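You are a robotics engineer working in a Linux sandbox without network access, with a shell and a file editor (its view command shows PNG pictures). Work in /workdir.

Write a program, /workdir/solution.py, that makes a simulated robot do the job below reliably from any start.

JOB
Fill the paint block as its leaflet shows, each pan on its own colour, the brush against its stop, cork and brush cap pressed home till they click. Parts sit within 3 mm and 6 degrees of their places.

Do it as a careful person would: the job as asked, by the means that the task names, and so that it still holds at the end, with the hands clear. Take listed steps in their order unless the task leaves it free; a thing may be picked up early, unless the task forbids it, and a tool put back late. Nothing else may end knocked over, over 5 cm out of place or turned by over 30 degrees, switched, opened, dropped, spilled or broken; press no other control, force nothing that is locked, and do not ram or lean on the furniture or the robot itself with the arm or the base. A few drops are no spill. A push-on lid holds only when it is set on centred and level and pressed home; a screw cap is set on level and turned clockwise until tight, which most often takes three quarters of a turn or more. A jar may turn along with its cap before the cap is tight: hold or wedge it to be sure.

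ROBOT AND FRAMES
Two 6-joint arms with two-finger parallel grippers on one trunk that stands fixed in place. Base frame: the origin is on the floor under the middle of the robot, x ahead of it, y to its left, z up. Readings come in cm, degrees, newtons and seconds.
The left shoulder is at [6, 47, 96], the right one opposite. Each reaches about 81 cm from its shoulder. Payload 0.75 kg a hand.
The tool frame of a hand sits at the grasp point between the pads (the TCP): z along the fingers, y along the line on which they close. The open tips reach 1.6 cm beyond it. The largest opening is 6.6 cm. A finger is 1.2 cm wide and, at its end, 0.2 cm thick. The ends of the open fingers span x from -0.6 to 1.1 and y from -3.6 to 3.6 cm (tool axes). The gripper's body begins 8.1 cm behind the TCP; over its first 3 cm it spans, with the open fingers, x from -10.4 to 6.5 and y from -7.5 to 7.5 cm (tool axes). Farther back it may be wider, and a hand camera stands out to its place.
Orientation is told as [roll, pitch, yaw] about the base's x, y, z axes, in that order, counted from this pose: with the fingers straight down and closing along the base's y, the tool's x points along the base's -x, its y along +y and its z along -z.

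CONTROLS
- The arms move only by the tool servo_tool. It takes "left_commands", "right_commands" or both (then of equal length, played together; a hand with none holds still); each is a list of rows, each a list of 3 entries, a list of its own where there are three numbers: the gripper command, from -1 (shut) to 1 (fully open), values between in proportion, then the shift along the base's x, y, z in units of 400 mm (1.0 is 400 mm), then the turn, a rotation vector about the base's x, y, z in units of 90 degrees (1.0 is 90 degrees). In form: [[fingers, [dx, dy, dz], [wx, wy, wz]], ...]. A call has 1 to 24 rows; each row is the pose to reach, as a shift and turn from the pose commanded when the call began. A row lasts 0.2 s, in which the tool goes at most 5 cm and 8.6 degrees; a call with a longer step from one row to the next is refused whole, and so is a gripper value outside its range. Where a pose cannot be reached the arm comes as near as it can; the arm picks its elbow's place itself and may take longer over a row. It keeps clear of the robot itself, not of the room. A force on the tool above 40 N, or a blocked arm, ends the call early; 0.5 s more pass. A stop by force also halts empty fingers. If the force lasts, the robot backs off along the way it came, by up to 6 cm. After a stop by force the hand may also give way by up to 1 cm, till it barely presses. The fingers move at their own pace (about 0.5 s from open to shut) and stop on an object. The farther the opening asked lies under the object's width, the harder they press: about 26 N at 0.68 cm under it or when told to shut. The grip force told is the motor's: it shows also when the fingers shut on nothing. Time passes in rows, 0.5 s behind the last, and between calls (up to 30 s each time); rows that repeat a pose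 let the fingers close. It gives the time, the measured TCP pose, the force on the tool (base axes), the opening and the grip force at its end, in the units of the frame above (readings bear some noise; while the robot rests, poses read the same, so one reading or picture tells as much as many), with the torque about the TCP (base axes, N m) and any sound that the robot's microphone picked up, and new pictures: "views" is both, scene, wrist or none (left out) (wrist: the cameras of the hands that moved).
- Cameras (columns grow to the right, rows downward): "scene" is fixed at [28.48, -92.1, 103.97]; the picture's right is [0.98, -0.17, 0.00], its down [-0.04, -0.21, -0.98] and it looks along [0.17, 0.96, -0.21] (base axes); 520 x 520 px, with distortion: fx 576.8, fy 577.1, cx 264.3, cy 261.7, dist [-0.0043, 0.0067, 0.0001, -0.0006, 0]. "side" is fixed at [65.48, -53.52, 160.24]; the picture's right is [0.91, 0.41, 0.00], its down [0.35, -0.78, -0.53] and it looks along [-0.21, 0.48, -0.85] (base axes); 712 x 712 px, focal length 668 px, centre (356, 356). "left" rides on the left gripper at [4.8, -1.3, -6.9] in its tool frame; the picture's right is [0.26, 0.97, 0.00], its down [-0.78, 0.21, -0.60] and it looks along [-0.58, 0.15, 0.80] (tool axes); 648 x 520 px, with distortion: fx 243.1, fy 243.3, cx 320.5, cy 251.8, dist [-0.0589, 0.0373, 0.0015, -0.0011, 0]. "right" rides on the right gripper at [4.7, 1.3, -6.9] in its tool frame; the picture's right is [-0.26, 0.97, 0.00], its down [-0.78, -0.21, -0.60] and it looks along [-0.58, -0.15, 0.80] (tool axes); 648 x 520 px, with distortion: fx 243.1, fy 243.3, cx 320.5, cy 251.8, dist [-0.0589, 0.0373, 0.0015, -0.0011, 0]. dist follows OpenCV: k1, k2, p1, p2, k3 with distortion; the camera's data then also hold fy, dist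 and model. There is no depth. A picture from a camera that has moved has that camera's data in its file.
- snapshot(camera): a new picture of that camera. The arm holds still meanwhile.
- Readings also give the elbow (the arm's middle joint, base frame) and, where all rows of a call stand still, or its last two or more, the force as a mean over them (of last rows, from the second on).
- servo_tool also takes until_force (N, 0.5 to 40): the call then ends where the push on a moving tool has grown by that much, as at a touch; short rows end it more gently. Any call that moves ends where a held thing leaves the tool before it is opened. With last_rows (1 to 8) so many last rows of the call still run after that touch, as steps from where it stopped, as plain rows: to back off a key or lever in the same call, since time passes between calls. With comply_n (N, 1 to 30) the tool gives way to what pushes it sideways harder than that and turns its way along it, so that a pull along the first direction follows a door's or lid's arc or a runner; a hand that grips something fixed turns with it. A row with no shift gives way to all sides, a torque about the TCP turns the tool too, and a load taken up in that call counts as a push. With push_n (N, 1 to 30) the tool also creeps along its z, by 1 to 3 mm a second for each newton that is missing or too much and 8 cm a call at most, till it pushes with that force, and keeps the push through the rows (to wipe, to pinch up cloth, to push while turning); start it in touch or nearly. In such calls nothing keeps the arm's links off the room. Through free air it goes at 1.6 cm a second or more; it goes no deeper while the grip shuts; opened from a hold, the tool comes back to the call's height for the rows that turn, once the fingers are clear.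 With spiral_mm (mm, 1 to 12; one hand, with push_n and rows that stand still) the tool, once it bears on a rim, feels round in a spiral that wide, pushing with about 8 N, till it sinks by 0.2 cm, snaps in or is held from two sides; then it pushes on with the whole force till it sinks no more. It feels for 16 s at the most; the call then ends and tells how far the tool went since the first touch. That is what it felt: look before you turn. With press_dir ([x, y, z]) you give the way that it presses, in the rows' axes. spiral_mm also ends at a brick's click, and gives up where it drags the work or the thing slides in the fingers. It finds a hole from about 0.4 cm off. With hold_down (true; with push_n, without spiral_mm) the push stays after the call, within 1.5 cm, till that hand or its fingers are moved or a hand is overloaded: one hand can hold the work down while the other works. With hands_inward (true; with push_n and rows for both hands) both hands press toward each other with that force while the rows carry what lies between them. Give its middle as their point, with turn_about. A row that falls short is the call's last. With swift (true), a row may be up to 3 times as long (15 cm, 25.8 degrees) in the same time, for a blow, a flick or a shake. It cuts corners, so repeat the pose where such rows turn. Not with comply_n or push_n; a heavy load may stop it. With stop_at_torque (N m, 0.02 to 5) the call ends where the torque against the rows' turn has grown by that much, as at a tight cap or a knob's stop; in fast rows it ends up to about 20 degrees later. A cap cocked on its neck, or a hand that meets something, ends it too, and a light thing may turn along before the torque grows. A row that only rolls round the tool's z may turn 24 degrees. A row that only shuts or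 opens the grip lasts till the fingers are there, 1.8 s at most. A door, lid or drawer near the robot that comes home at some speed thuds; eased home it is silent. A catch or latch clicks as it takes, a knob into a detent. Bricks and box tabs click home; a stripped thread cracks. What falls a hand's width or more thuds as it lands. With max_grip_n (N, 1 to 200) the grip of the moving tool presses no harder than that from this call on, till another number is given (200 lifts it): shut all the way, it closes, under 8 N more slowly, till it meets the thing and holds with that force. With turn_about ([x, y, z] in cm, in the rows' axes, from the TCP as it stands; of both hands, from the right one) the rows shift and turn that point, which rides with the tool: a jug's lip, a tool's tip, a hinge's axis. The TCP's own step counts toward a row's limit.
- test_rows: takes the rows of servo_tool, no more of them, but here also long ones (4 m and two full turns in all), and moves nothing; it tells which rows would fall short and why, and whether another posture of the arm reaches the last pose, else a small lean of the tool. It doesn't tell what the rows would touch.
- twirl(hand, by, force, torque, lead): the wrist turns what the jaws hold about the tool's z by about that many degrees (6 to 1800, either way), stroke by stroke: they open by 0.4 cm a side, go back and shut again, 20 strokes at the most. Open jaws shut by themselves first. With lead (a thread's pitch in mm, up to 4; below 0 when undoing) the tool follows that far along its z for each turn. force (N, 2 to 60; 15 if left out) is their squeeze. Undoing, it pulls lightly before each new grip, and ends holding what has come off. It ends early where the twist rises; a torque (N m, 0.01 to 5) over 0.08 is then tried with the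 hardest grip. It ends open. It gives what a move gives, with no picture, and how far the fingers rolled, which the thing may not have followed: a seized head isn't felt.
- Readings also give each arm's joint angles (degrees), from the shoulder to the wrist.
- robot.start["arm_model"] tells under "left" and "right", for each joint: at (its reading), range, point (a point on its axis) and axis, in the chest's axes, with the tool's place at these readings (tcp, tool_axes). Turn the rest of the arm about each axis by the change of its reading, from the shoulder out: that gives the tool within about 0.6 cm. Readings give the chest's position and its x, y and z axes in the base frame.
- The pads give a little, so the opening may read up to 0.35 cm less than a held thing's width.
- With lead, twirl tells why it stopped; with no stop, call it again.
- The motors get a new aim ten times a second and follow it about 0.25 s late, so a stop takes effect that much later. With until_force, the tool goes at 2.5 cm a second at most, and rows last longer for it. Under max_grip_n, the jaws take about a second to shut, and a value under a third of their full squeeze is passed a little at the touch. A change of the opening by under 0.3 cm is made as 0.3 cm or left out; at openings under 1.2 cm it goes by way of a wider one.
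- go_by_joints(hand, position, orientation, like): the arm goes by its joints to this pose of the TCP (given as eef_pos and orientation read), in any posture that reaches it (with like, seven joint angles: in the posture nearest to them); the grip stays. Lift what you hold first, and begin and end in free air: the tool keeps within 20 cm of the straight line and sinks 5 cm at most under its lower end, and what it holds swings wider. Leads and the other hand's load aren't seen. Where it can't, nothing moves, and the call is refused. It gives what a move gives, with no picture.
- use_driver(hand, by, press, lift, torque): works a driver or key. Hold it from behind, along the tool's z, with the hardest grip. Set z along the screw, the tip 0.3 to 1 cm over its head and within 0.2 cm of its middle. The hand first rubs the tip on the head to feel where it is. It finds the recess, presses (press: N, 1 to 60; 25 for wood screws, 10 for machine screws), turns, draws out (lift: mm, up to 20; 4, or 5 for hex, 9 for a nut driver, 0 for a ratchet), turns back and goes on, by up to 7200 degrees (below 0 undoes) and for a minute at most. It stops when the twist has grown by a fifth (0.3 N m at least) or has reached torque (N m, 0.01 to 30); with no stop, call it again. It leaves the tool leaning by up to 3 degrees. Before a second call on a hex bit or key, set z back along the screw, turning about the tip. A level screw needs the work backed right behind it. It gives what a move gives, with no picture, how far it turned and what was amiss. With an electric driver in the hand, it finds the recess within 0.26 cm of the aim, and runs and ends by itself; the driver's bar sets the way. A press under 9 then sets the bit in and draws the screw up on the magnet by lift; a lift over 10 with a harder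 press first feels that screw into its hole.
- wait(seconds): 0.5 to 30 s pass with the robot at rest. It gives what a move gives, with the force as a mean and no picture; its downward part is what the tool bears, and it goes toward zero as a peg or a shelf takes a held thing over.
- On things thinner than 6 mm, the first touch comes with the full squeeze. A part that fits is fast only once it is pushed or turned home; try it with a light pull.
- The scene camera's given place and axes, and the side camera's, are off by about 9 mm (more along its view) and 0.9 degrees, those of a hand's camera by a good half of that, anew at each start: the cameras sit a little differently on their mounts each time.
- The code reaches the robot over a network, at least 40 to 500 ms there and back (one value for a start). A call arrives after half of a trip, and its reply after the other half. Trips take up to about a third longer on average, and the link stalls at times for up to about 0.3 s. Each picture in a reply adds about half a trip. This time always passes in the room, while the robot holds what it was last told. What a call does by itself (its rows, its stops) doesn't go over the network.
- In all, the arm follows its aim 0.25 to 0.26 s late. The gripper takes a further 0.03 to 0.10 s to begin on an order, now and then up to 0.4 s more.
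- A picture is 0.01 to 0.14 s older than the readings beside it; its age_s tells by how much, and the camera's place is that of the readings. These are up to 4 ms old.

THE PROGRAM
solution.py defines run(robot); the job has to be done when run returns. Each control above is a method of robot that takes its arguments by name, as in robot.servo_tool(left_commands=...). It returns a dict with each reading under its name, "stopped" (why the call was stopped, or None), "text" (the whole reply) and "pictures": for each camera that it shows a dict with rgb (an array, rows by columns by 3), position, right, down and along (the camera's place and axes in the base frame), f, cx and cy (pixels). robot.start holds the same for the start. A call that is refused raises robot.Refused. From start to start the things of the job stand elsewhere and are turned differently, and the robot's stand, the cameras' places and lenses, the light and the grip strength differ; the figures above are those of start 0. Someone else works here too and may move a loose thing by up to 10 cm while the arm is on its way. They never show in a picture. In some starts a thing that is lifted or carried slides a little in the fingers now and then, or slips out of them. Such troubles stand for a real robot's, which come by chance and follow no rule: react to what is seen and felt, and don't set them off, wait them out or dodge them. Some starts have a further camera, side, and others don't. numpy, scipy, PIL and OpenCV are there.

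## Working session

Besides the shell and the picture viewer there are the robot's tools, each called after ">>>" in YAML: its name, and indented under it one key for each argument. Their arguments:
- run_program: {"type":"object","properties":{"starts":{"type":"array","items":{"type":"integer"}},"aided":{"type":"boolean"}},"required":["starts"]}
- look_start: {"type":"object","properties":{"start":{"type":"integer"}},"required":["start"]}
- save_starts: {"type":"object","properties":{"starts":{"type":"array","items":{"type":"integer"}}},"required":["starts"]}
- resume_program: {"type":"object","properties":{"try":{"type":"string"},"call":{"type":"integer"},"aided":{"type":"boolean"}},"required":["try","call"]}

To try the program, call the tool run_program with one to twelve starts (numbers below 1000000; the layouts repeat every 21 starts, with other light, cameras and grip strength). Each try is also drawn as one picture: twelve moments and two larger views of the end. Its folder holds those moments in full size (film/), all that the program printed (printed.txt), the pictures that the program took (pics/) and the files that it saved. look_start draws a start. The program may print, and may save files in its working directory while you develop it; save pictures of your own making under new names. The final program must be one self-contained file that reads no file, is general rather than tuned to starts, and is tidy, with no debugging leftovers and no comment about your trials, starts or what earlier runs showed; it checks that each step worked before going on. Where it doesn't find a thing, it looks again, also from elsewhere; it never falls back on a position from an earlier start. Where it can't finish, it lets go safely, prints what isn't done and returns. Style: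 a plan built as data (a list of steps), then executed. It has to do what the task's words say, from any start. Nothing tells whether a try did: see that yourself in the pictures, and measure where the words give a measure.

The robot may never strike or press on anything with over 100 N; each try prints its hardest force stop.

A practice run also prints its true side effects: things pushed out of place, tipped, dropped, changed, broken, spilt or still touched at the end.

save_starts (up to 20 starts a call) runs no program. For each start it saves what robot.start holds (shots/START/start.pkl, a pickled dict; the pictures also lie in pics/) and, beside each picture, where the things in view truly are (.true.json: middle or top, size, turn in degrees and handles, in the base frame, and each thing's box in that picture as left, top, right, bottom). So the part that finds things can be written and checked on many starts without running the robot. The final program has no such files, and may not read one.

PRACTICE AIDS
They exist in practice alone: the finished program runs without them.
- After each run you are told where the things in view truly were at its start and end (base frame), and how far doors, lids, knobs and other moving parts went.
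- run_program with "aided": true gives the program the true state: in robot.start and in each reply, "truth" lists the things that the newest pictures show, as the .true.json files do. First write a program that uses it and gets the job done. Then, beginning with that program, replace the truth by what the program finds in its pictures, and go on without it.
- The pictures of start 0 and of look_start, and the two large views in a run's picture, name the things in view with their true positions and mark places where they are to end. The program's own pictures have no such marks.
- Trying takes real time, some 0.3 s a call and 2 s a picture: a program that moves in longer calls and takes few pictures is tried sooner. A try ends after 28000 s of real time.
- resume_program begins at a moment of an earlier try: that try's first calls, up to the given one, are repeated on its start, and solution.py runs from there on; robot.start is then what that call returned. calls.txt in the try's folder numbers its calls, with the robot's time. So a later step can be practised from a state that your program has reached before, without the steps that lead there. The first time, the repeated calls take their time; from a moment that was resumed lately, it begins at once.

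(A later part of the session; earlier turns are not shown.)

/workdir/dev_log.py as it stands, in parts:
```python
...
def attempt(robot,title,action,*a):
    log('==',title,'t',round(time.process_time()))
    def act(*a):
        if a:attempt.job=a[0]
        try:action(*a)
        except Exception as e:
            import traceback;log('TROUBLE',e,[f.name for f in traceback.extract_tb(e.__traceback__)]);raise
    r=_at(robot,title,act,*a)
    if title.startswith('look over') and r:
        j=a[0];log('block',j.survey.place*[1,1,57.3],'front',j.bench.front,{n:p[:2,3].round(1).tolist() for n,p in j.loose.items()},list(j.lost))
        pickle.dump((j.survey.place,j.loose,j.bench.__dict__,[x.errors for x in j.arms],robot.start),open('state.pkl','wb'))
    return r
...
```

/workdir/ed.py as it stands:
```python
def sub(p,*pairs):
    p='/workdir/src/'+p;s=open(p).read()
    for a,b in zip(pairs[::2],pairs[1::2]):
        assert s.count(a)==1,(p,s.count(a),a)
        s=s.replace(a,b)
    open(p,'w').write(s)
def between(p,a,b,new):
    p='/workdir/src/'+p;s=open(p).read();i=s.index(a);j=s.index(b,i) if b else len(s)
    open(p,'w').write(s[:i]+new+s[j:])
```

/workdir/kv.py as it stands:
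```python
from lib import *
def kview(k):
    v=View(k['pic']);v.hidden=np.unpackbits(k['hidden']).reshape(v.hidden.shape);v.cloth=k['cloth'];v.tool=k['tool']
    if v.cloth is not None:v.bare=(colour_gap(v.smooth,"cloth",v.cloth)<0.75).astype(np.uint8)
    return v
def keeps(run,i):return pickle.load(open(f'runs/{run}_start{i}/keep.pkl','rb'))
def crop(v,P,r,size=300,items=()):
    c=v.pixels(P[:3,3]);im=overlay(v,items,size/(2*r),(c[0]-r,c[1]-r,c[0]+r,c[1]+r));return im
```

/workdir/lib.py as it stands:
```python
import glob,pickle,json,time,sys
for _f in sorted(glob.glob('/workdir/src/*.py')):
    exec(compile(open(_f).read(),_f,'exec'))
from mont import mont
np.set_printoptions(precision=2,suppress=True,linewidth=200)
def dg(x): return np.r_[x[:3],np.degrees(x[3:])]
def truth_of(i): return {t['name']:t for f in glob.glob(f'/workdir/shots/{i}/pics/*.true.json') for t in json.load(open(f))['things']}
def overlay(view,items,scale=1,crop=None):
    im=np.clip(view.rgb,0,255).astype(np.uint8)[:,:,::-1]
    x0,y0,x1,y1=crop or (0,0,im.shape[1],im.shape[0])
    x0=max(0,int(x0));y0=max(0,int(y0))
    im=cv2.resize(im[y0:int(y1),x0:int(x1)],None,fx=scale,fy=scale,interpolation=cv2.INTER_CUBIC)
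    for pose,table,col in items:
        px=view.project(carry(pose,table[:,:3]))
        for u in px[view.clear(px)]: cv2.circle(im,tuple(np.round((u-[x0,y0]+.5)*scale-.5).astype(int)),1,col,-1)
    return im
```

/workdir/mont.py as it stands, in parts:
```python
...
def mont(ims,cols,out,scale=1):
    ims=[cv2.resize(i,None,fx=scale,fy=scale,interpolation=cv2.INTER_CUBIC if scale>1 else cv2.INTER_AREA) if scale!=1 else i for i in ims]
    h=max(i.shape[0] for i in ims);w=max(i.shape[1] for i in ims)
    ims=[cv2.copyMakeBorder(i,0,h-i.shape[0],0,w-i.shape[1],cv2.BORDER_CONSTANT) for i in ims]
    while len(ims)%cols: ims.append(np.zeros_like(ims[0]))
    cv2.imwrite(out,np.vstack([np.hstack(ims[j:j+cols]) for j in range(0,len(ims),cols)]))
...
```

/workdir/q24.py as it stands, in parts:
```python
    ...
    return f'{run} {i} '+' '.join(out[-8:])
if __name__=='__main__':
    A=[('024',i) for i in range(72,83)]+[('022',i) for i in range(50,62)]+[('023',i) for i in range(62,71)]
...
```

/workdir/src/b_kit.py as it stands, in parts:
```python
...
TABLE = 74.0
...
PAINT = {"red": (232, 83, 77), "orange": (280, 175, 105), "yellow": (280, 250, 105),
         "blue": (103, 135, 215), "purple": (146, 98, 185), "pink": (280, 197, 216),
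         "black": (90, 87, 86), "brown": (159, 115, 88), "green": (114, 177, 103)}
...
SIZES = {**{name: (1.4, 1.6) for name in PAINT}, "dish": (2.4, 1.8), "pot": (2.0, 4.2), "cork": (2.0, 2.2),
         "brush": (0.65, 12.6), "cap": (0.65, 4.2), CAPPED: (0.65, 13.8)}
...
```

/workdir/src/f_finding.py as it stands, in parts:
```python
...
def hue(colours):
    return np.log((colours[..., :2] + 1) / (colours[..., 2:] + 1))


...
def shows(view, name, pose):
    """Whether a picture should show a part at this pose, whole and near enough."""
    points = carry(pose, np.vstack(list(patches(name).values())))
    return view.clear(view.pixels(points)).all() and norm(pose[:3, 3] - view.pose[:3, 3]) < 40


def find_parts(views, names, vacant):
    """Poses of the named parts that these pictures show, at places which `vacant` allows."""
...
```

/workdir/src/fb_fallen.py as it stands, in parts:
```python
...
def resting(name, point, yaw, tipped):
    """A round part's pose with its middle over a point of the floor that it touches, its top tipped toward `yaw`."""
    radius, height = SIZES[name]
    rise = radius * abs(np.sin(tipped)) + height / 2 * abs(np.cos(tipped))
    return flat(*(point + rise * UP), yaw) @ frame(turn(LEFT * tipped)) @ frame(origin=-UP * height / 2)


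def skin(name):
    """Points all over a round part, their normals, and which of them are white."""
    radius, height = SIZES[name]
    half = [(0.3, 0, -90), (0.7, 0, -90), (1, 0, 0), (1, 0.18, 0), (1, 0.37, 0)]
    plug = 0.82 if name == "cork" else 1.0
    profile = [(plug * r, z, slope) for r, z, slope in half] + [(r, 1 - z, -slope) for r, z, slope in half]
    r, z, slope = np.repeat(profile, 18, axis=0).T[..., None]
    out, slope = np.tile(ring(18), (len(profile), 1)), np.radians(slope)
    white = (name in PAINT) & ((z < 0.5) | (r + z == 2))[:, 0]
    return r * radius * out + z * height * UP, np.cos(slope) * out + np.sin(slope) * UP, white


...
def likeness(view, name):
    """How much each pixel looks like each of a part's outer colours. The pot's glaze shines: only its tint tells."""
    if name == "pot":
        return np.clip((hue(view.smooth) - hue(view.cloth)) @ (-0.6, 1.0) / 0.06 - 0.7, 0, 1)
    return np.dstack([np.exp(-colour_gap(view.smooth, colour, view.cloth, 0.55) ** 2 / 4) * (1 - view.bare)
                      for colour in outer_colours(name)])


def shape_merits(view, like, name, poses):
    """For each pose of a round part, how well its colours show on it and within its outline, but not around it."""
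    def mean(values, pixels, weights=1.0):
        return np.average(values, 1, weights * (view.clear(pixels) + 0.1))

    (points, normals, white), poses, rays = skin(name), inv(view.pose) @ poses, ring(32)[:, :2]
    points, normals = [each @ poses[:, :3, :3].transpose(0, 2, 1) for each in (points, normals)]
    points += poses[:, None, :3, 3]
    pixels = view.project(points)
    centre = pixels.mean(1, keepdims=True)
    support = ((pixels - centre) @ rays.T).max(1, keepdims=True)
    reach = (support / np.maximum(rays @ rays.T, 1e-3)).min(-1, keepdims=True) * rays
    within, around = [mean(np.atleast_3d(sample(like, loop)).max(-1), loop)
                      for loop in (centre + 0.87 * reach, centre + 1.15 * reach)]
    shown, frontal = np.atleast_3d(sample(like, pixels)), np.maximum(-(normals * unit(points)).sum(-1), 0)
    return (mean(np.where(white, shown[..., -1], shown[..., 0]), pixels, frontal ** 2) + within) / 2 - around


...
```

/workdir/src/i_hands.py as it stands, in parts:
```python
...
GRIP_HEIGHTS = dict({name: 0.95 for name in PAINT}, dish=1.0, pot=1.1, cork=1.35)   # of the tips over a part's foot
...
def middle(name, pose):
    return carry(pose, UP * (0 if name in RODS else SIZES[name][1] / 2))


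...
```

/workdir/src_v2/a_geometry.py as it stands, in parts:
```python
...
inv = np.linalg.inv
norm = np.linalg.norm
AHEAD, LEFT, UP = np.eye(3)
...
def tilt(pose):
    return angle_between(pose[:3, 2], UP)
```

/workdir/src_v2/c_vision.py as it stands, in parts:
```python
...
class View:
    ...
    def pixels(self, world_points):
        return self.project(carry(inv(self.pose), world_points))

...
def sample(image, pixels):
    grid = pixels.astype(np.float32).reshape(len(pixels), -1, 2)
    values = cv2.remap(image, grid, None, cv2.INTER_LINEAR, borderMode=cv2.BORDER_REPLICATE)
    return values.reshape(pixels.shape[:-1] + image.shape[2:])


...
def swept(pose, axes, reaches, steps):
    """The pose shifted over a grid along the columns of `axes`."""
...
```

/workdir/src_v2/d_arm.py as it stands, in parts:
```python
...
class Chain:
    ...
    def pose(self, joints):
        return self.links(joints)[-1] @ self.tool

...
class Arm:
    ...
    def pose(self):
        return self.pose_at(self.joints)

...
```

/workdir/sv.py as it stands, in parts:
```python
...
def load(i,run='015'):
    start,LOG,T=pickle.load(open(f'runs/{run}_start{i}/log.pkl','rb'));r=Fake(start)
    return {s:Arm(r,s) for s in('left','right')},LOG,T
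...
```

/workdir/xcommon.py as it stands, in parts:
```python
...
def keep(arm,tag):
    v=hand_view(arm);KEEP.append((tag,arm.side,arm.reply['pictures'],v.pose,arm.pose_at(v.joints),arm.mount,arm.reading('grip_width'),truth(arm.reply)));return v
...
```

>>> run_program:
  starts: [40,41,42,43,44,45]

```text
start 40: the program ran to its end; ended at 482 s after 142 calls; force stops 0; side effects: none; picture: runs/027_start40/film.png
truly, at the start (base frame, cm): paint block middle [51.0, -1.6, 75.3], turned -98.0 degrees; yellow paint pan middle [59.6, 24.1, 74.8], turned -2.0 degrees; orange paint pan middle [49.3, 20.4, 74.8], turned 118.0 degrees; red paint pan middle [42.1, 13.9, 74.8], turned 10.0 degrees; pink paint pan middle [57.9, 14.4, 74.8], turned -93.0 degrees; purple paint pan middle [43.2, 19.8, 74.8], turned 132.0 degrees; blue paint pan middle [54.9, 21.2, 74.8], turned -89.0 degrees; green paint pan middle [51.6, 14.2, 74.8], turned 7.0 degrees; brown paint pan middle [40.0, 27.0, 74.8], turned -21.0 degrees; black paint pan middle [58.8, 30.3, 74.8], turned -40.0 degrees; teal water pot middle [50.0, -39.1, 76.1], turned -60.0 degrees; white mixing dish middle [55.7, -18.4, 74.9], turned 152.0 degrees; pocket brush middle [41.0, -22.5, 75.2], turned 10.0 degrees; cork stopper middle [61.2, -34.0, 75.1], turned 155.0 degrees; brass brush cap middle [53.0, -27.1, 74.6], turned -53.0 degrees; brush rest middle [40.8, -21.0, 74.6], turned -80.0 degrees
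truly, at the end (base frame, cm): paint block middle [45.4, 2.4, 75.3], turned -98.0 degrees; yellow paint pan middle [53.2, 30.5, 74.8], turned 49.0 degrees; orange paint pan middle [49.3, 20.4, 74.8], turned 118.0 degrees; red paint pan middle [45.5, 24.9, 74.8], turned 23.0 degrees; pink paint pan middle [57.9, 14.4, 74.8], turned -93.0 degrees; purple paint pan middle [43.2, 19.8, 74.8], turned 132.0 degrees; blue paint pan middle [54.9, 21.2, 74.8], turned -89.0 degrees; green paint pan middle [51.6, 14.2, 74.8], turned 7.0 degrees; brown paint pan middle [40.0, 27.0, 74.8], turned -21.0 degrees; black paint pan middle [58.8, 30.3, 74.8], turned -40.0 degrees; teal water pot middle [41.2, -47.3, 76.1], turned -52.0 degrees; white mixing dish middle [55.7, -18.4, 74.9], turned 152.0 degrees; pocket brush middle [41.0, -22.5, 75.2], turned 10.0 degrees; cork stopper middle [59.4, -23.6, 76.0], turned 0.0 degrees; brass brush cap middle [53.0, -27.1, 74.6], turned -53.0 degrees; iris leaf quill middle [28.2, 49.3, 75.2], turned 0.0 degrees
(toppled pot 90 )
(toppled yellow 90 )
(toppled cork 90 )
(toppled pot 80 )
the paint block is filled

start 41: the program ran to its end; ended at 657 s after 209 calls; force stops 0; side effects: none; picture: runs/027_start41/film.png
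truly, at the start (base frame, cm): paint block middle [56.2, -7.0, 75.3], turned -90.0 degrees; yellow paint pan middle [45.0, 9.4, 74.8], turned -75.0 degrees; orange paint pan middle [57.6, 20.0, 74.8], turned -93.0 degrees; red paint pan middle [37.6, -7.1, 74.8], turned -178.0 degrees; pink paint pan middle [62.2, 9.8, 74.8], turned -109.0 degrees; purple paint pan middle [44.5, 20.5, 74.8], turned 137.0 degrees; blue paint pan middle [63.8, 17.8, 74.8], turned -129.0 degrees; green paint pan middle [56.0, 9.0, 74.8], turned 164.0 degrees; brown paint pan middle [42.2, 3.3, 74.8], turned -102.0 degrees; black paint pan middle [47.5, 14.9, 74.8], turned -118.0 degrees; teal water pot middle [66.1, -38.3, 76.1], turned -123.0 degrees; white mixing dish middle [60.7, -27.6, 74.9], turned 40.0 degrees; pocket brush middle [40.2, -21.0, 75.2], turned -11.0 degrees; cork stopper middle [40.6, -33.6, 75.1], turned 60.0 degrees; brass brush cap middle [50.4, -38.0, 74.6], turned -146.0 degrees; brush rest middle [40.6, -19.5, 74.6], turned -101.0 degrees
truly, at the end (base frame, cm): paint block middle [45.3, 1.5, 75.3], turned -90.0 degrees; yellow paint pan middle [42.1, 14.0, 74.8], turned -74.0 degrees; orange paint pan middle [57.6, 20.0, 74.8], turned -93.0 degrees; red paint pan middle [46.7, -21.2, 74.8], turned 153.0 degrees; pink paint pan middle [62.2, 9.8, 74.8], turned -109.0 degrees; purple paint pan middle [44.5, 20.5, 74.8], turned 137.0 degrees; blue paint pan middle [63.8, 17.8, 74.8], turned -129.0 degrees; green paint pan middle [49.9, 20.4, 74.8], turned 170.0 degrees; brown paint pan middle [39.7, 25.5, 74.8], turned -28.0 degrees; black paint pan middle [47.5, 14.9, 74.8], turned -118.0 degrees; teal water pot middle [44.6, -49.1, 76.1], turned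 -139.0 degrees; white mixing dish middle [60.7, -27.6, 74.9], turned 40.0 degrees; pocket brush middle [40.2, -21.0, 75.2], turned -11.0 degrees; cork stopper middle [48.2, -28.8, 75.1], turned -37.0 degrees; brass brush cap middle [50.4, -38.0, 74.6], turned -146.0 degrees; iris leaf quill middle [28.2, 44.3, 75.2], turned 0.0 degrees
(toppled pot 90 )
(toppled brown 90 )
(toppled cork 90 )
(toppled pot 80 )
topple pot 80: not in sight: pot
the paint block is filled

start 42: the program ran to its end; ended at 678 s after 205 calls; force stops 1, the hardest at 43 N; side effects: none; picture: runs/027_start42/film.png
truly, at the start (base frame, cm): paint block middle [55.0, -7.1, 75.3], turned -98.0 degrees; yellow paint pan middle [53.0, 24.3, 74.8], turned 145.0 degrees; orange paint pan middle [52.5, 17.6, 74.8], turned -84.0 degrees; red paint pan middle [39.5, -6.5, 74.8], turned 55.0 degrees; pink paint pan middle [62.1, 12.1, 74.8], turned -113.0 degrees; purple paint pan middle [40.6, 25.5, 74.8], turned -78.0 degrees; blue paint pan middle [60.5, 17.3, 74.8], turned 82.0 degrees; green paint pan middle [55.3, 8.4, 74.8], turned -90.0 degrees; brown paint pan middle [40.7, 12.9, 74.8], turned -21.0 degrees; black paint pan middle [42.4, 19.0, 74.8], turned -140.0 degrees; teal water pot middle [50.3, -43.4, 76.1], turned 66.0 degrees; white mixing dish middle [58.3, -32.1, 74.9], turned 167.0 degrees; pocket brush middle [40.9, -18.4, 75.2], turned -4.0 degrees; cork stopper middle [39.7, -30.3, 75.1], turned -80.0 degrees; brass brush cap middle [52.0, -22.1, 74.6], turned -27.0 degrees; brush rest middle [41.1, -16.9, 74.6], turned -94.0 degrees
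truly, at the end (base frame, cm): paint block middle [45.7, 2.2, 75.3], turned -100.0 degrees; yellow paint pan middle [53.0, 24.3, 74.8], turned 145.0 degrees; orange paint pan middle [52.5, 17.6, 74.8], turned -84.0 degrees; red paint pan middle [45.8, -23.4, 74.8], turned 55.0 degrees; pink paint pan middle [62.1, 12.1, 74.8], turned -113.0 degrees; purple paint pan middle [40.6, 25.5, 74.8], turned -78.0 degrees; blue paint pan middle [39.2, 16.9, 74.8], turned 48.0 degrees; green paint pan middle [58.6, 25.2, 74.8], turned -65.0 degrees; brown paint pan middle [48.0, 20.4, 74.8], turned -8.0 degrees; black paint pan middle [42.4, 19.0, 74.8], turned -140.0 degrees; teal water pot middle [40.0, -45.9, 76.1], turned -121.0 degrees; white mixing dish middle [58.3, -32.1, 74.9], turned 167.0 degrees; pocket brush middle [40.9, -18.4, 75.2], turned -4.0 degrees; cork stopper middle [48.7, -16.6, 76.0], turned 30.0 degrees; brass brush cap middle [52.0, -22.1, 74.6], turned -27.0 degrees; iris leaf quill middle [28.2, 44.3, 75.2], turned 0.0 degrees
(toppled pot 90 )
topple pot 90: not in sight: pot
(toppled blue 90 )
(toppled cork 90 )
topple pot 80: the right arm stopped: stopped in row 7 (right hand): the force on the tool passed its limit at 43 N (the readings are from after the stop); the commanded pose is now the measured one
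the paint block is filled

start 43: the program ran to its end; ended at 530 s after 171 calls; force stops 0; side effects: none; picture: runs/027_start43/film.png
truly, at the start (base frame, cm): paint block middle [56.9, 0.4, 75.3], turned -91.0 degrees; yellow paint pan middle [55.4, 24.9, 74.8], turned 116.0 degrees; orange paint pan middle [58.1, 34.0, 74.8], turned -97.0 degrees; red paint pan middle [49.6, 23.9, 74.8], turned 52.0 degrees; pink paint pan middle [60.8, 17.4, 74.8], turned -88.0 degrees; purple paint pan middle [41.8, 34.5, 74.8], turned 74.0 degrees; blue paint pan middle [67.2, 28.4, 74.8], turned -102.0 degrees; green paint pan middle [39.3, 9.0, 74.8], turned -91.0 degrees; brown paint pan middle [43.4, 15.4, 74.8], turned 12.0 degrees; black paint pan middle [46.9, 32.5, 74.8], turned -91.0 degrees; teal water pot middle [63.7, -16.7, 76.1], turned 148.0 degrees; white mixing dish middle [68.2, -27.1, 74.9], turned -29.0 degrees; pocket brush middle [42.3, -16.7, 75.2], turned -14.0 degrees; cork stopper middle [43.3, -28.5, 75.1], turned 99.0 degrees; brass brush cap middle [51.5, -15.1, 74.6], turned 65.0 degrees; raw ink stick middle [44.7, -49.5, 74.6], turned -95.0 degrees
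truly, at the end (base frame, cm): paint block middle [45.8, 2.5, 75.3], turned -91.0 degrees; yellow paint pan middle [55.4, 24.9, 74.8], turned 116.0 degrees; orange paint pan middle [58.1, 34.0, 74.8], turned -97.0 degrees; red paint pan middle [49.6, 23.9, 74.8], turned 52.0 degrees; pink paint pan middle [60.8, 17.4, 74.8], turned -88.0 degrees; purple paint pan middle [41.8, 34.5, 74.8], turned 74.0 degrees; blue paint pan middle [67.2, 28.4, 74.8], turned -102.0 degrees; green paint pan middle [40.0, 20.0, 74.8], turned -81.0 degrees; brown paint pan middle [40.1, 29.6, 74.8], turned -42.0 degrees; black paint pan middle [46.9, 32.5, 74.8], turned -91.0 degrees; teal water pot middle [52.2, -32.3, 76.0], turned 166.0 degrees; white mixing dish middle [68.2, -27.1, 74.9], turned -29.0 degrees; pocket brush middle [42.3, -16.7, 75.2], turned -14.0 degrees; cork stopper middle [51.2, -24.0, 76.0], turned 31.0 degrees; brass brush cap middle [51.5, -15.1, 74.6], turned 65.0 degrees; iris leaf quill middle [28.2, 54.3, 75.2], turned 0.0 degrees
(toppled pot 90 )
(toppled brown 90 )
(toppled cork 90 )
(toppled pot 80 )
topple pot 80: the right arm stopped: stopped in row 7 (right hand): the held thing left the tool; the commanded pose is now the measured one
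the paint block is filled

start 44: the program crashed; ended at 725 s after 232 calls; force stops 0; side effects: none; picture: runs/027_start44/film.png
truly, at the start (base frame, cm): paint block middle [54.9, 2.8, 75.3], turned -97.0 degrees; yellow paint pan middle [64.8, 24.3, 74.8], turned -123.0 degrees; orange paint pan middle [58.7, 31.1, 74.8], turned -81.0 degrees; red paint pan middle [59.4, 16.9, 74.8], turned -11.0 degrees; pink paint pan middle [64.6, 17.5, 74.8], turned -90.0 degrees; purple paint pan middle [40.1, 30.2, 74.8], turned -93.0 degrees; blue paint pan middle [53.2, 27.2, 74.8], turned -100.0 degrees; green paint pan middle [52.2, 17.9, 74.8], turned -171.0 degrees; brown paint pan middle [39.8, 14.4, 74.8], turned -54.0 degrees; black paint pan middle [40.6, 21.2, 74.8], turned 78.0 degrees; teal water pot middle [41.2, 4.5, 76.1], turned -1.0 degrees; white mixing dish middle [54.1, -17.1, 74.9], turned -109.0 degrees; pocket brush middle [45.2, -17.3, 75.2], turned 28.0 degrees; cork stopper middle [60.9, -28.6, 75.1], turned 19.0 degrees; brass brush cap middle [43.7, -28.1, 74.6], turned -133.0 degrees; brush rest middle [44.6, -16.0, 74.6], turned -62.0 degrees
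truly, at the end (base frame, cm): paint block middle [45.8, 0.8, 75.3], turned -96.0 degrees; yellow paint pan middle [64.8, 24.3, 74.8], turned -123.0 degrees; orange paint pan middle [58.7, 31.1, 74.8], turned -81.0 degrees; red paint pan middle [59.4, 16.9, 74.8], turned -11.0 degrees; pink paint pan middle [64.6, 17.5, 74.8], turned -90.0 degrees; purple paint pan middle [40.1, 30.2, 74.8], turned -93.0 degrees; blue paint pan middle [53.2, 27.2, 74.8], turned -100.0 degrees; green paint pan middle [52.2, 17.9, 74.8], turned -171.0 degrees; brown paint pan middle [39.8, 14.4, 74.8], turned -54.0 degrees; black paint pan middle [40.6, 21.2, 74.8], turned 78.0 degrees; teal water pot middle [40.8, -42.8, 76.1], turned 55.0 degrees; white mixing dish middle [54.1, -17.1, 74.9], turned -109.0 degrees; pocket brush middle [45.2, -17.3, 75.2], turned 28.0 degrees; cork stopper middle [60.9, -28.6, 75.1], turned 19.0 degrees; brass brush cap middle [43.7, -28.1, 74.6], turned -133.0 degrees; brush rest middle [44.6, -16.0, 74.6], turned -62.0 degrees
(toppled pot 90 )
topple pot 90: not in sight: pot
topple pot 90: not in sight: pot
topple pot 90: not in sight: pot
Traceback (most recent call last):
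  File "solution.py", line 2401, in run
    try:_run(robot)
        ~~~~^^^^^^^
  File "solution.py", line 2309, in run
    attempt(robot, "look over the table again", job.look_again)
    ~~~~~~~^^^^^^^^^^^^^^^^^^^^^^^^^^^^^^^^^^^^^^^^^^^^^^^^^^^^
  File "solution.py", line 2396, in attempt
    j=a[0];log('block',j.survey.place*[1,1,57.3],'front',j.bench.front,{n:p[:2,3].round(1).tolist() for n,p in j.loose.items()},list(j.lost))
      ~^^^
IndexError: tuple index out of range

start 45: the program crashed; ended at 552 s after 171 calls; force stops 0; side effects: none; picture: runs/027_start45/film.png
truly, at the start (base frame, cm): paint block middle [58.6, 0.6, 75.3], turned -89.0 degrees; yellow paint pan middle [59.8, 15.7, 74.8], turned -81.0 degrees; orange paint pan middle [70.7, 32.8, 74.8], turned 2.0 degrees; red paint pan middle [46.3, 17.6, 74.8], turned -179.0 degrees; pink paint pan middle [64.5, 24.1, 74.8], turned -60.0 degrees; purple paint pan middle [51.2, 26.4, 74.8], turned -25.0 degrees; blue paint pan middle [45.9, 27.1, 74.8], turned -108.0 degrees; green paint pan middle [44.9, 11.4, 74.8], turned -71.0 degrees; brown paint pan middle [41.1, 22.2, 74.8], turned 85.0 degrees; black paint pan middle [51.2, 35.9, 74.8], turned 8.0 degrees; teal water pot middle [43.3, 4.9, 76.1], turned 142.0 degrees; white mixing dish middle [47.4, -30.8, 74.9], turned 108.0 degrees; pocket brush middle [42.0, -18.1, 75.2], turned 12.0 degrees; cork stopper middle [61.5, -31.4, 75.1], turned 61.0 degrees; brass brush cap middle [57.1, -16.9, 74.6], turned -35.0 degrees; brush rest middle [41.7, -16.7, 74.6], turned -78.0 degrees
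truly, at the end (base frame, cm): paint block middle [45.8, 4.3, 75.3], turned -87.0 degrees; yellow paint pan middle [59.8, 15.7, 74.8], turned -81.0 degrees; orange paint pan middle [70.7, 32.8, 74.8], turned 2.0 degrees; red paint pan middle [46.3, 17.6, 74.8], turned -179.0 degrees; pink paint pan middle [64.5, 24.1, 74.8], turned -60.0 degrees; purple paint pan middle [51.2, 26.4, 74.8], turned -25.0 degrees; blue paint pan middle [45.9, 27.1, 74.8], turned -108.0 degrees; green paint pan middle [52.0, 18.5, 74.8], turned -50.0 degrees; brown paint pan middle [41.1, 22.2, 74.8], turned 85.0 degrees; black paint pan middle [51.2, 35.9, 74.8], turned 8.0 degrees; teal water pot middle [40.3, -42.4, 76.1], turned -114.0 degrees; white mixing dish middle [47.4, -30.8, 74.9], turned 108.0 degrees; pocket brush middle [42.0, -18.1, 75.2], turned 12.0 degrees; cork stopper middle [61.5, -31.4, 75.1], turned 61.0 degrees; brass brush cap middle [57.1, -16.9, 74.6], turned -35.0 degrees; brush rest middle [41.7, -16.7, 74.6], turned -78.0 degrees
draw the block near: the block has moved
(toppled pot 90 )
topple pot 90: not in sight: pot
topple pot 90: not in sight: pot
topple pot 90: not in sight: pot
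Traceback (most recent call last):
  File "solution.py", line 2401, in run
    try:_run(robot)
        ~~~~^^^^^^^
  File "solution.py", line 2309, in run
    attempt(robot, "look over the table again", job.look_again)
    ~~~~~~~^^^^^^^^^^^^^^^^^^^^^^^^^^^^^^^^^^^^^^^^^^^^^^^^^^^^
  File "solution.py", line 2396, in attempt
    j=a[0];log('block',j.survey.place*[1,1,57.3],'front',j.bench.front,{n:p[:2,3].round(1).tolist() for n,p in j.loose.items()},list(j.lost))
      ~^^^
IndexError: tuple index out of range
```

```bash
cd /workdir && sed -i "s/if title.startswith('look over') and r:/if title=='look over the table' and r:/" dev_log.py && for i in 40 42 44; do echo "#### $i"; grep -E "TOPPLE|resting|turn|UPRIGHT|TROUBLE|recognise|note" runs/027_start$i/dev.txt | awk '!/resting/ || $4>0.45' | uniq | cut -c1-150 | head -52; done
```

```text
#### 40
[47] TOPPLED pot 90 [ 48.5  -16.75  76.3 ] top 120
[49]    recognise; still lost ['pot']
[49]    resting pot 0.97 [ 48.4  -16.43  76.  ] tilt 90 top 120
[52]    recognise; still lost ['pot']
[52]    resting pot 0.90 [ 48.2  -16.13  76.  ] tilt 90 top 120
[52] turn_up pot
[64]    turned pot [ 40.5  -47.    76.47] tilt 12 top -60
[66]    recognise; still lost []
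[66] UPRIGHT? pot [ 40.36 -46.63  73.91]
[78] TOPPLED yellow 90 [53.75 29.   75.6 ] top 180
[81]    recognise; still lost ['yellow']
[81]    resting yellow 0.68 [53.6  29.57 75.4 ] tilt 90 top -170
[84]    recognise; still lost ['yellow']
[84]    resting yellow 0.67 [53.6  29.47 75.4 ] tilt 90 top -170
[84] turn_up yellow
[95]    turned yellow [53.5  30.5  75.07] tilt 12 top 71
[97]    recognise; still lost []
[97] UPRIGHT? yellow [53.4  30.37 73.83]
[109] TOPPLED cork 90 [ 60.  -24.   76.3] top -90
[111]    recognise; still lost []
[111] UPRIGHT? cork [ 59.38 -24.46  73.95]
[111] CANNOT TOPPLE red
[111] UPRIGHT? red [45.71 24.91 73.91]
[122] TOPPLED pot 80 [ 41.   -11.75  76.83] top -120
[125]    recognise; still lost ['pot']
[125]    resting pot 0.99 [ 40.65 -12.93  76.  ] tilt 90 top 60
[128]    recognise; still lost ['pot']
[128]    resting pot 0.91 [ 40.55 -12.93  76.  ] tilt 90 top 60
[128] turn_up pot
[138]    turned pot [ 40.5  -47.    76.47] tilt 12 top 120
[141]    recognise; still lost []
[141] UPRIGHT? pot [ 38.78 -47.04  74.05]
[141] CANNOT TOPPLE cork
[141] UPRIGHT? cork [ 59.38 -24.46  73.95]
#### 42
[73] TOPPLED pot 90 [ 48.5  -13.75  76.3 ] top -60
[75]    recognise; still lost ['pot']
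[75]    resting pot 0.91 [ 48.7  -14.15  76.  ] tilt 90 top 120
[78]    recognise; still lost ['pot']
[78]    resting pot 0.94 [ 48.8  -14.35  76.  ] tilt 90 top 120
[78] turn_up pot
[90]    turned pot [ 41.25 -47.    76.47] tilt 12 top -60
[92]    recognise; still lost ['pot']
[92]    resting pot 0.96 [ 40.   -46.55  76.1 ] tilt 0 top 0
[95]    recognise; still lost ['pot']
[95]    resting pot 0.91 [ 40.3  -46.55  76.1 ] tilt 0 top 0
[99]    recognise; still lost ['pot']
[99]    resting pot 0.98 [ 40.3  -46.55  76.1 ] tilt 0 top 0
[102]    recognise; still lost ['pot']
[102]    resting pot 0.91 [ 40.3  -46.55  76.1 ] tilt 0 top 0
[107]    recognise; still lost ['pot']
[111]    recognise; still lost ['pot']
[116]    recognise; still lost ['pot']
[116]    resting pot 0.79 [ 39.85 -45.85  76.1 ] tilt 180 top 0
[119]    recognise; still lost ['pot']
[119]    resting pot 0.91 [ 40.25 -46.55  76.1 ] tilt 0 top 0
[119] TROUBLE not in sight: pot ['act', 'top_step', 'find_lost', 'search']
[123]    recognise; still lost ['pot']
[123]    resting pot 0.96 [ 40.  -46.6  76.1] tilt 180 top 0
[126]    recognise; still lost ['pot']
[126]    resting pot 0.91 [ 40.3 -46.6  76.1] tilt 0 top 0
[130]    recognise; still lost ['pot']
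[130]    resting pot 0.97 [ 40.2  -46.45  76.1 ] tilt 0 top 0
[133]    recognise; still lost ['pot']
[133]    resting pot 0.92 [ 40.3  -46.55  76.1 ] tilt 0 top 0
[138]    recognise; still lost ['pot']
[142]    recognise; still lost ['pot']
[147]    recognise; still lost []
[147] UPRIGHT? pot [ 37.89 -42.72  73.78]
[159] TOPPLED blue 90 [58.75 19.25 75.6 ] top -150
[161]    recognise; still lost ['blue']
[161]    resting blue 0.74 [59.   19.38 75.4 ] tilt 90 top -150
[163]    recognise; still lost ['blue']
[163]    resting blue 0.74 [58.8  19.48 75.4 ] tilt 90 top -150
[163] turn_up blue
[174]    turned blue [39.75 16.25 75.07] tilt 12 top -12
[177]    recognise; still lost []
[177] UPRIGHT? blue [40.27 16.33 73.93]
[187] TOPPLED cork 90 [ 48.5  -17.75  76.3 ] top -60
[189]    recognise; still lost []
[189] UPRIGHT? cork [ 49.84 -17.65  74.01]
[189] CANNOT TOPPLE yellow
[189] UPRIGHT? yellow [54.2  23.67 73.97]
[193]    note ['stopped in row 7 (right hand): the force on the tool passed its limit at 43 N (the readings are from after the stop); the commanded po
[193] TROUBLE the right arm stopped: stopped in row 7 (right hand): the force on the tool passed its limit at 43 N (the readings are from after the st
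[197]    recognise; still lost ['pot']
[197]    resting pot 0.93 [ 40.05 -46.55  76.1 ] tilt 180 top 0
#### 44
[48] TOPPLED pot 90 [ 54.25 -29.25  76.3 ] top -90
[50]    recognise; still lost ['pot']
[50]    resting pot 0.87 [ 54.   -29.26  76.  ] tilt 90 top -90
[53]    recognise; still lost ['pot']
[53]    resting pot 0.89 [ 54.   -29.46  76.  ] tilt 90 top 90
[53] turn_up pot
[65]    turned pot [ 40.75 -43.5   76.47] tilt 12 top -54
[67]    recognise; still lost ['pot']
[67]    resting pot 0.95 [ 39.85 -43.    76.1 ] tilt 180 top 0
[70]    recognise; still lost ['pot']
[70]    resting pot 0.91 [ 39.85 -42.8   76.1 ] tilt 0 top 0
[74]    recognise; still lost ['pot']
[74]    resting pot 0.98 [ 40.   -42.95  76.1 ] tilt 180 top 0
[77]    recognise; still lost ['pot']
[77]    resting pot 0.92 [ 39.8  -42.95  76.1 ] tilt 0 top 0
[82]    recognise; still lost ['pot']
[86]    recognise; still lost ['pot']
[91]    recognise; still lost ['pot']
[91] TROUBLE not in sight: pot ['act', 'top_step', 'find_lost', 'search']
[95]    recognise; still lost ['pot']
[95]    resting pot 0.96 [ 39.8  -42.95  76.1 ] tilt 0 top 0
[98]    recognise; still lost ['pot']
[98]    resting pot 0.93 [ 39.8  -42.85  76.1 ] tilt 180 top 0
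[98] turn_up pot
[109]    turned pot [ 44.25 -41.5   76.  ] tilt 90 top -172
[111]    recognise; still lost ['pot']
[111]    resting pot 0.98 [ 43.9 -41.5  76. ] tilt 90 top 10
[114]    recognise; still lost ['pot']
[114]    resting pot 0.88 [ 43.8 -41.5  76. ] tilt 90 top 10
[114] turn_up pot
[125]    turned pot [ 40.75 -43.5   76.47] tilt 12 top -114
[128]    recognise; still lost ['pot']
[128]    resting pot 0.96 [ 40.6 -43.1  76.1] tilt 180 top 0
[131]    recognise; still lost ['pot']
[131]    resting pot 0.93 [ 40.6 -43.1  76.1] tilt 0 top 0
[135]    recognise; still lost ['pot']
[135]    resting pot 0.98 [ 40.8  -43.15  76.1 ] tilt 180 top 0
[138]    recognise; still lost ['pot']
[138]    resting pot 0.93 [ 40.6  -43.15  76.1 ] tilt 180 top 0
[138] turn_up pot
[149]    turned pot [ 44.25 -41.5   76.  ] tilt 90 top -172
[151]    recognise; still lost ['pot']
[151]    resting pot 0.98 [ 43.8 -41.6  76. ] tilt 90 top 10
[154]    recognise; still lost ['pot']
[154]    resting pot 0.88 [ 43.8 -41.6  76. ] tilt 90 top 10
[154] turn_up pot
[165]    turned pot [ 40.75 -43.5   76.47] tilt 12 top -114
[168]    recognise; still lost ['pot']
[168]    resting pot 0.96 [ 40.8  -42.95  76.1 ] tilt 0 top 0
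[171]    recognise; still lost ['pot']
[171]    resting pot 0.93 [ 40.8  -42.95  76.1 ] tilt 0 top 0
[175]    recognise; still lost ['pot']
```

```bash
cd /workdir && cat > w6.py <<'E'
from kv import *
import sys
run=sys.argv[1];ims=[]
for i in sys.argv[3:]:
    for k in keeps(run,int(i)):
        if k['tag']=='resting' and k['name']==sys.argv[2]:
            v=kview(k);P=k['rest'];c=v.pixels(middle(k['name'],P));r=65
            im=overlay(v,[(inv(v.pose)@P,np.array([[0,0,SIZES[k['name']][1]]]),(0,0,255))],200/(2*r),(c[0]-r,c[1]-r,c[0]+r,c[1]+r))
            cv2.putText(im,f"{i} {k['n']} {k['merit']:.2f} t{np.degrees(tilt(P)):.0f}",(3,14),0,.45,(0,0,255),1);ims.append(im)
print(len(ims));mont(ims[:48],8,'a.png')
E
python w6.py 027 pot 40 41 42 43 44 45
```

```text
70
```

View /workdir/a.png

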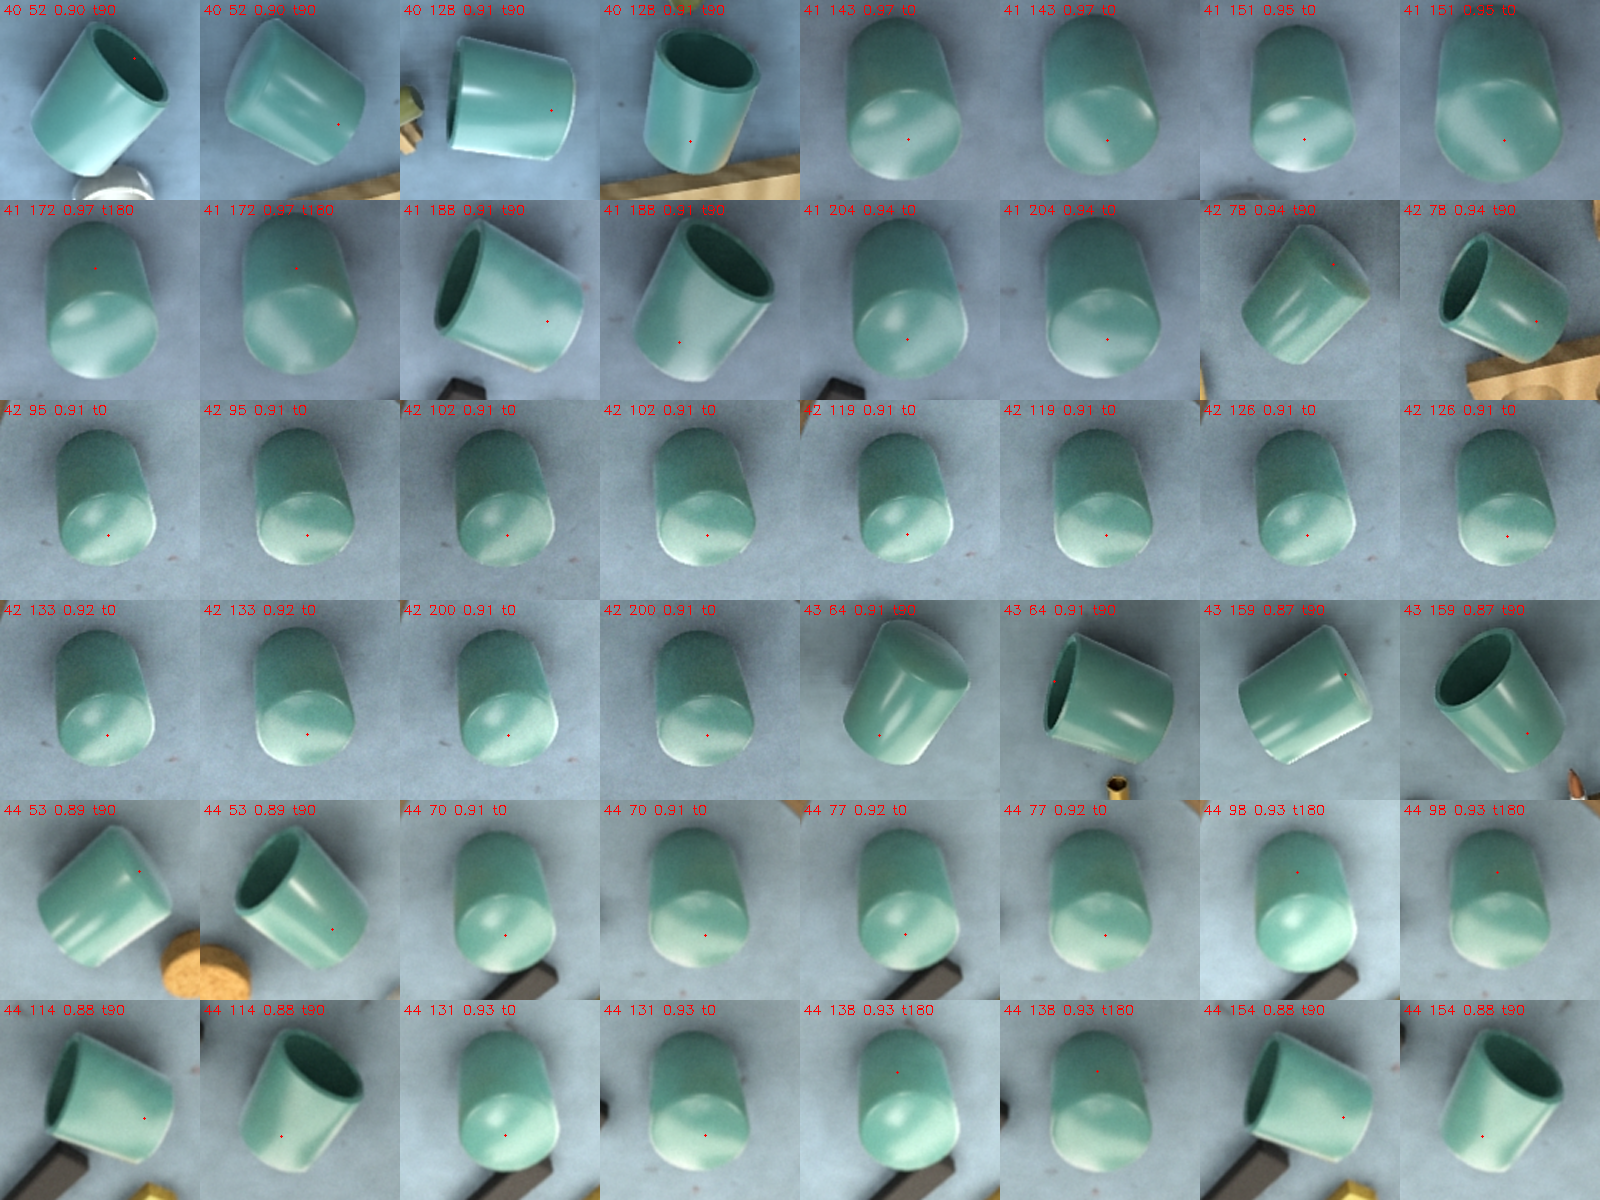

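```bash
cd /workdir && python - <<'E'
from ed import *
sub('fb_fallen.py','''their normals, and which of them are white."""''','''their normals, and which of them have its second colour."""''',
'''    white = (name in PAINT) & ((z < 0.5) | (r + z == 2))[:, 0]
    return r * radius * out + z * height * UP, np.cos(slope) * out + np.sin(slope) * UP, white''',
'''    second = (z < 0.5) | (r + z == 2) if name in PAINT else slope > 0
    return r * radius * out + z * height * UP, np.cos(slope) * out + np.sin(slope) * UP, second[:, 0]''',
'''    """How much each pixel looks like each of a part's outer colours. The pot's glaze shines: only its tint tells."""
    if name == "pot":
        return np.clip((hue(view.smooth) - hue(view.cloth)) @ (-0.6, 1.0) / 0.06 - 0.7, 0, 1)
''','''    """How much each pixel looks like each of a part's colours. The shiny pot is told by tint; its inside is dark."""
    if name == "pot":
        teal = np.clip((hue(view.smooth) - hue(view.cloth)) @ (-0.6, 1.0) / 0.06 - 0.7, 0, 1)
        dark = np.clip((0.62 - view.smooth.sum(-1) / view.cloth.sum()) / 0.25, 0, 1)
        return np.dstack([teal * (1 - dark), teal * dark])
''','(points, normals, white)','(points, normals, second)','np.where(white, shown','np.where(second, shown',
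'np.atleast_3d(sample(like, loop)).max(-1)','np.atleast_3d(sample(like, loop)).sum(-1).clip(0, 1)')
E
cat > w7.py <<'E'
from kv import *
import sys
def classes(views,name,point):
    ways = [(0, 0), (0, np.pi)] + [(yaw, np.pi / 2) for yaw in np.radians(range(0, 360, 10))]
    poses = np.array([resting(name, point, *way) for way in ways])
    likes = [(view, likeness(view, name)) for view in views if shows(view, name, poses[0])]
    if not likes:return None
    for step in (1.3, 0.7, 0.4, 0.2, 0.1):
        tried = np.array([swept(pose, np.eye(3)[:, :2], [step] * 2, [step] * 2) for pose in poses])
        merits = np.mean([shape_merits(*each, name, tried.reshape(-1, 4, 4)) for each in likes], axis=0).reshape(len(poses), -1)
        poses = tried[range(len(poses)), merits.argmax(1)]
    m=merits.max(1);k=m[2:].argmax()
    return f"up {m[0]:.2f} down {m[1]:.2f} side {m[2+k]:.2f} top {k*10} flipped {m[2+(k+18)%36]:.2f}",poses[m.argmax()]
if __name__=='__main__':
  for i in (40,41,42,43,44):
    K=[k for k in keeps('027',i) if k['tag']=='resting' and k['name']=='pot'][:8]
    for a,b in zip(K[::2],K[1::2]):
        print(i,a['n'],classes([kview(a),kview(b)],'pot',np.r_[middle('pot',a['rest'])[:2],TABLE])[0])
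  ims=[]
  for i,n,name,p in((40,111,'cork',(59.4,-23.6)),(42,189,'cork',(48.7,-16.6)),(43,None,'cork',(51.2,-24)),(41,None,'cork',(48.2,-28.8)),(40,66,'pot',(40.4,-46.6)),(40,97,'yellow',(53.4,30.4)),(40,49,'cork',(61.2,-34)),(40,49,'dish',(55.7,-18.4))):
    K=[k for k in keeps('027',i) if k['tag']=='search']
    if n is None:
        t=[int(l[1:l.index(']')]) for l in open(f'runs/027_start{i}/dev.txt') if 'UPRIGHT? cork' in l];n=t[0]
    V=[kview(k) for k in K if k['n']==n][:2];r=classes(V,name,np.r_[p,TABLE]);print(i,n,name,r and r[0])
    if r:
      for v in V:
        P=r[1];c=v.pixels(middle(name,P));pts=skin(name)[0]
        ims.append(overlay(v,[(inv(v.pose)@P,pts[::2],(0,0,255))],2,(c[0]-50,c[1]-50,c[0]+50,c[1]+50)))
  mont(ims,8,'a.png')
E
python w7.py
```

```text
40 52 up 0.21 down 0.56 side 0.87 top 120 flipped 0.80
40 128 up 0.29 down 0.60 side 0.87 top 240 flipped 0.77
41 143 up 0.57 down 0.94 side 0.64 top 70 flipped 0.57
41 151 up 0.56 down 0.93 side 0.66 top 80 flipped 0.63
41 172 up 0.57 down 0.94 side 0.65 top 70 flipped 0.59
41 188 up 0.25 down 0.53 side 0.85 top 180 flipped 0.78
42 78 up 0.24 down 0.57 side 0.88 top 300 flipped 0.83
42 95 up 0.55 down 0.86 side 0.56 top 310 flipped 0.56
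42 102 up 0.54 down 0.86 side 0.57 top 120 flipped 0.55
42 119 up 0.55 down 0.86 side 0.56 top 310 flipped 0.56
43 64 up 0.22 down 0.54 side 0.85 top 300 flipped 0.82
43 159 up 0.27 down 0.55 side 0.83 top 270 flipped 0.75
44 53 up 0.22 down 0.58 side 0.86 top 270 flipped 0.78
44 70 up 0.54 down 0.88 side 0.60 top 310 flipped 0.56
44 77 up 0.54 down 0.88 side 0.61 top 310 flipped 0.57
44 98 up 0.55 down 0.90 side 0.63 top 310 flipped 0.59
40 111 cork up 0.62 down 0.66 side 0.75 top 270 flipped 0.66
42 189 cork up 0.56 down 0.60 side 0.71 top 300 flipped 0.69
43 144 cork up 0.63 down 0.65 side 0.79 top 300 flipped 0.74
41 123 cork up 0.00 down 0.00 side 0.51 top 40 flipped 0.00
40 66 pot up 0.84 down 0.52 side 0.50 top 340 flipped 0.45
40 97 yellow up 0.69 down 0.35 side 0.41 top 180 flipped 0.39
40 49 cork up 0.85 down 0.83 side 0.80 top 100 flipped 0.80
40 49 dish up 0.89 down 0.89 side 0.82 top 10 flipped 0.82
```

View /workdir/a.png

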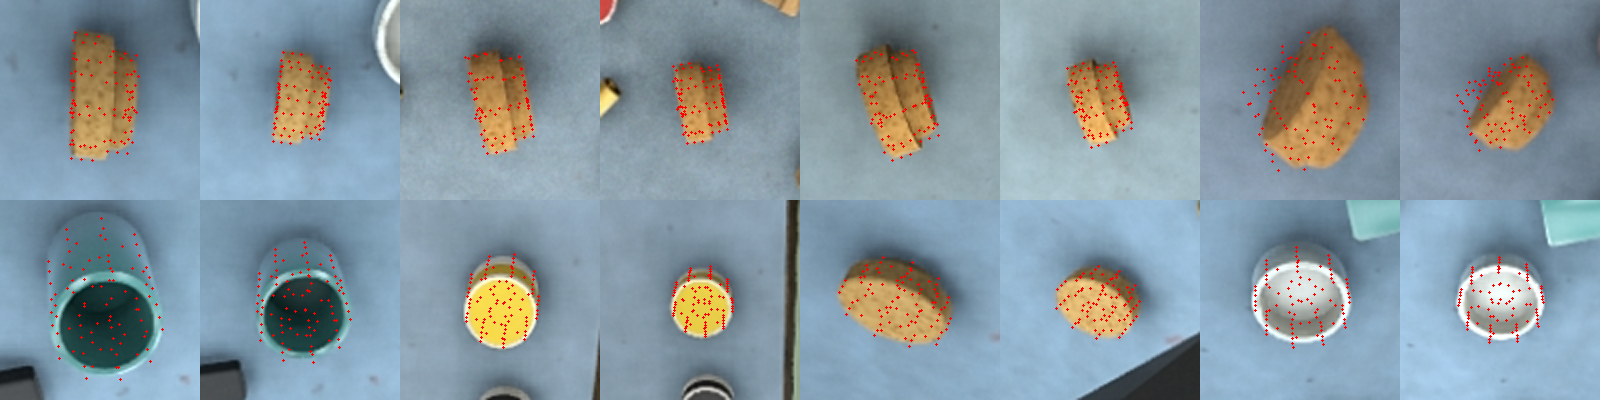

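```bash
cd /workdir && cat > w8.py <<'E'
from kv import *
from w7 import classes
import sys,re
rng=np.random.default_rng(int(sys.argv[1]))
fs=sorted(glob.glob('runs/02[3456]_start*/keep.pkl'));rng.shuffle(fs);t0=time.time();N=0
for f in fs:
    K=[k for k in pickle.load(open(f,'rb')) if k['tag']=='search']
    for n in sorted({k['n'] for k in K})[:3]:
        V=[kview(k) for k in K if k['n']==n]
        found=find_parts(V,list(GRIP_HEIGHTS),lambda n,p:True)
        for name,P in found.items():
            if P[0,3]>68:continue
            r=classes(V,name,np.r_[P[:2,3],TABLE])
            if r:
                u,d,s=[float(x) for x in re.findall(r'-?\d\.\d\d',r[0])[:3]];N+=1
                if max(d,s)>u+.02 and max(d,s)>.45:print(f[5:16],n,len(V),name,P[:2,3],r[0],'dist',round(min(norm(v.pose[:3,3]-P[:3,3]) for v in V)),flush=True)
    if time.time()-t0>200:break
print(N)
E
(python w8.py 1 > o1.txt &  python w8.py 2 > o2.txt; wait); sort -u o1.txt o2.txt | cut -c1-130
```

```text
023_start62 21 1 yellow [45.14  9.91] up 0.45 down 0.18 side 0.58 top 250 flipped 0.48 dist 28
023_start64 183 2 cork [54.29 -2.64] up 0.45 down 0.44 side 0.50 top 30 flipped 0.48 dist 34
023_start68 105 2 pink [60.71 12.78] up 0.83 down 0.65 side 0.87 top 150 flipped 0.74 dist 39
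023_start68 166 2 green [42.85  5.  ] up 0.35 down 0.26 side 0.47 top 260 flipped 0.28 dist 35
025_start86 31 1 pink [65.   17.39] up 0.44 down 0.29 side 0.49 top 240 flipped 0.35 dist 37
025_start87 42 4 black [ 44.07 -46.14] up 0.44 down 0.43 side 0.48 top 170 flipped 0.40 dist 23
026_start94 65 1 cork [ 62.88 -31.39] up 0.44 down 0.46 side 0.48 top 170 flipped 0.40 dist 14
159
```

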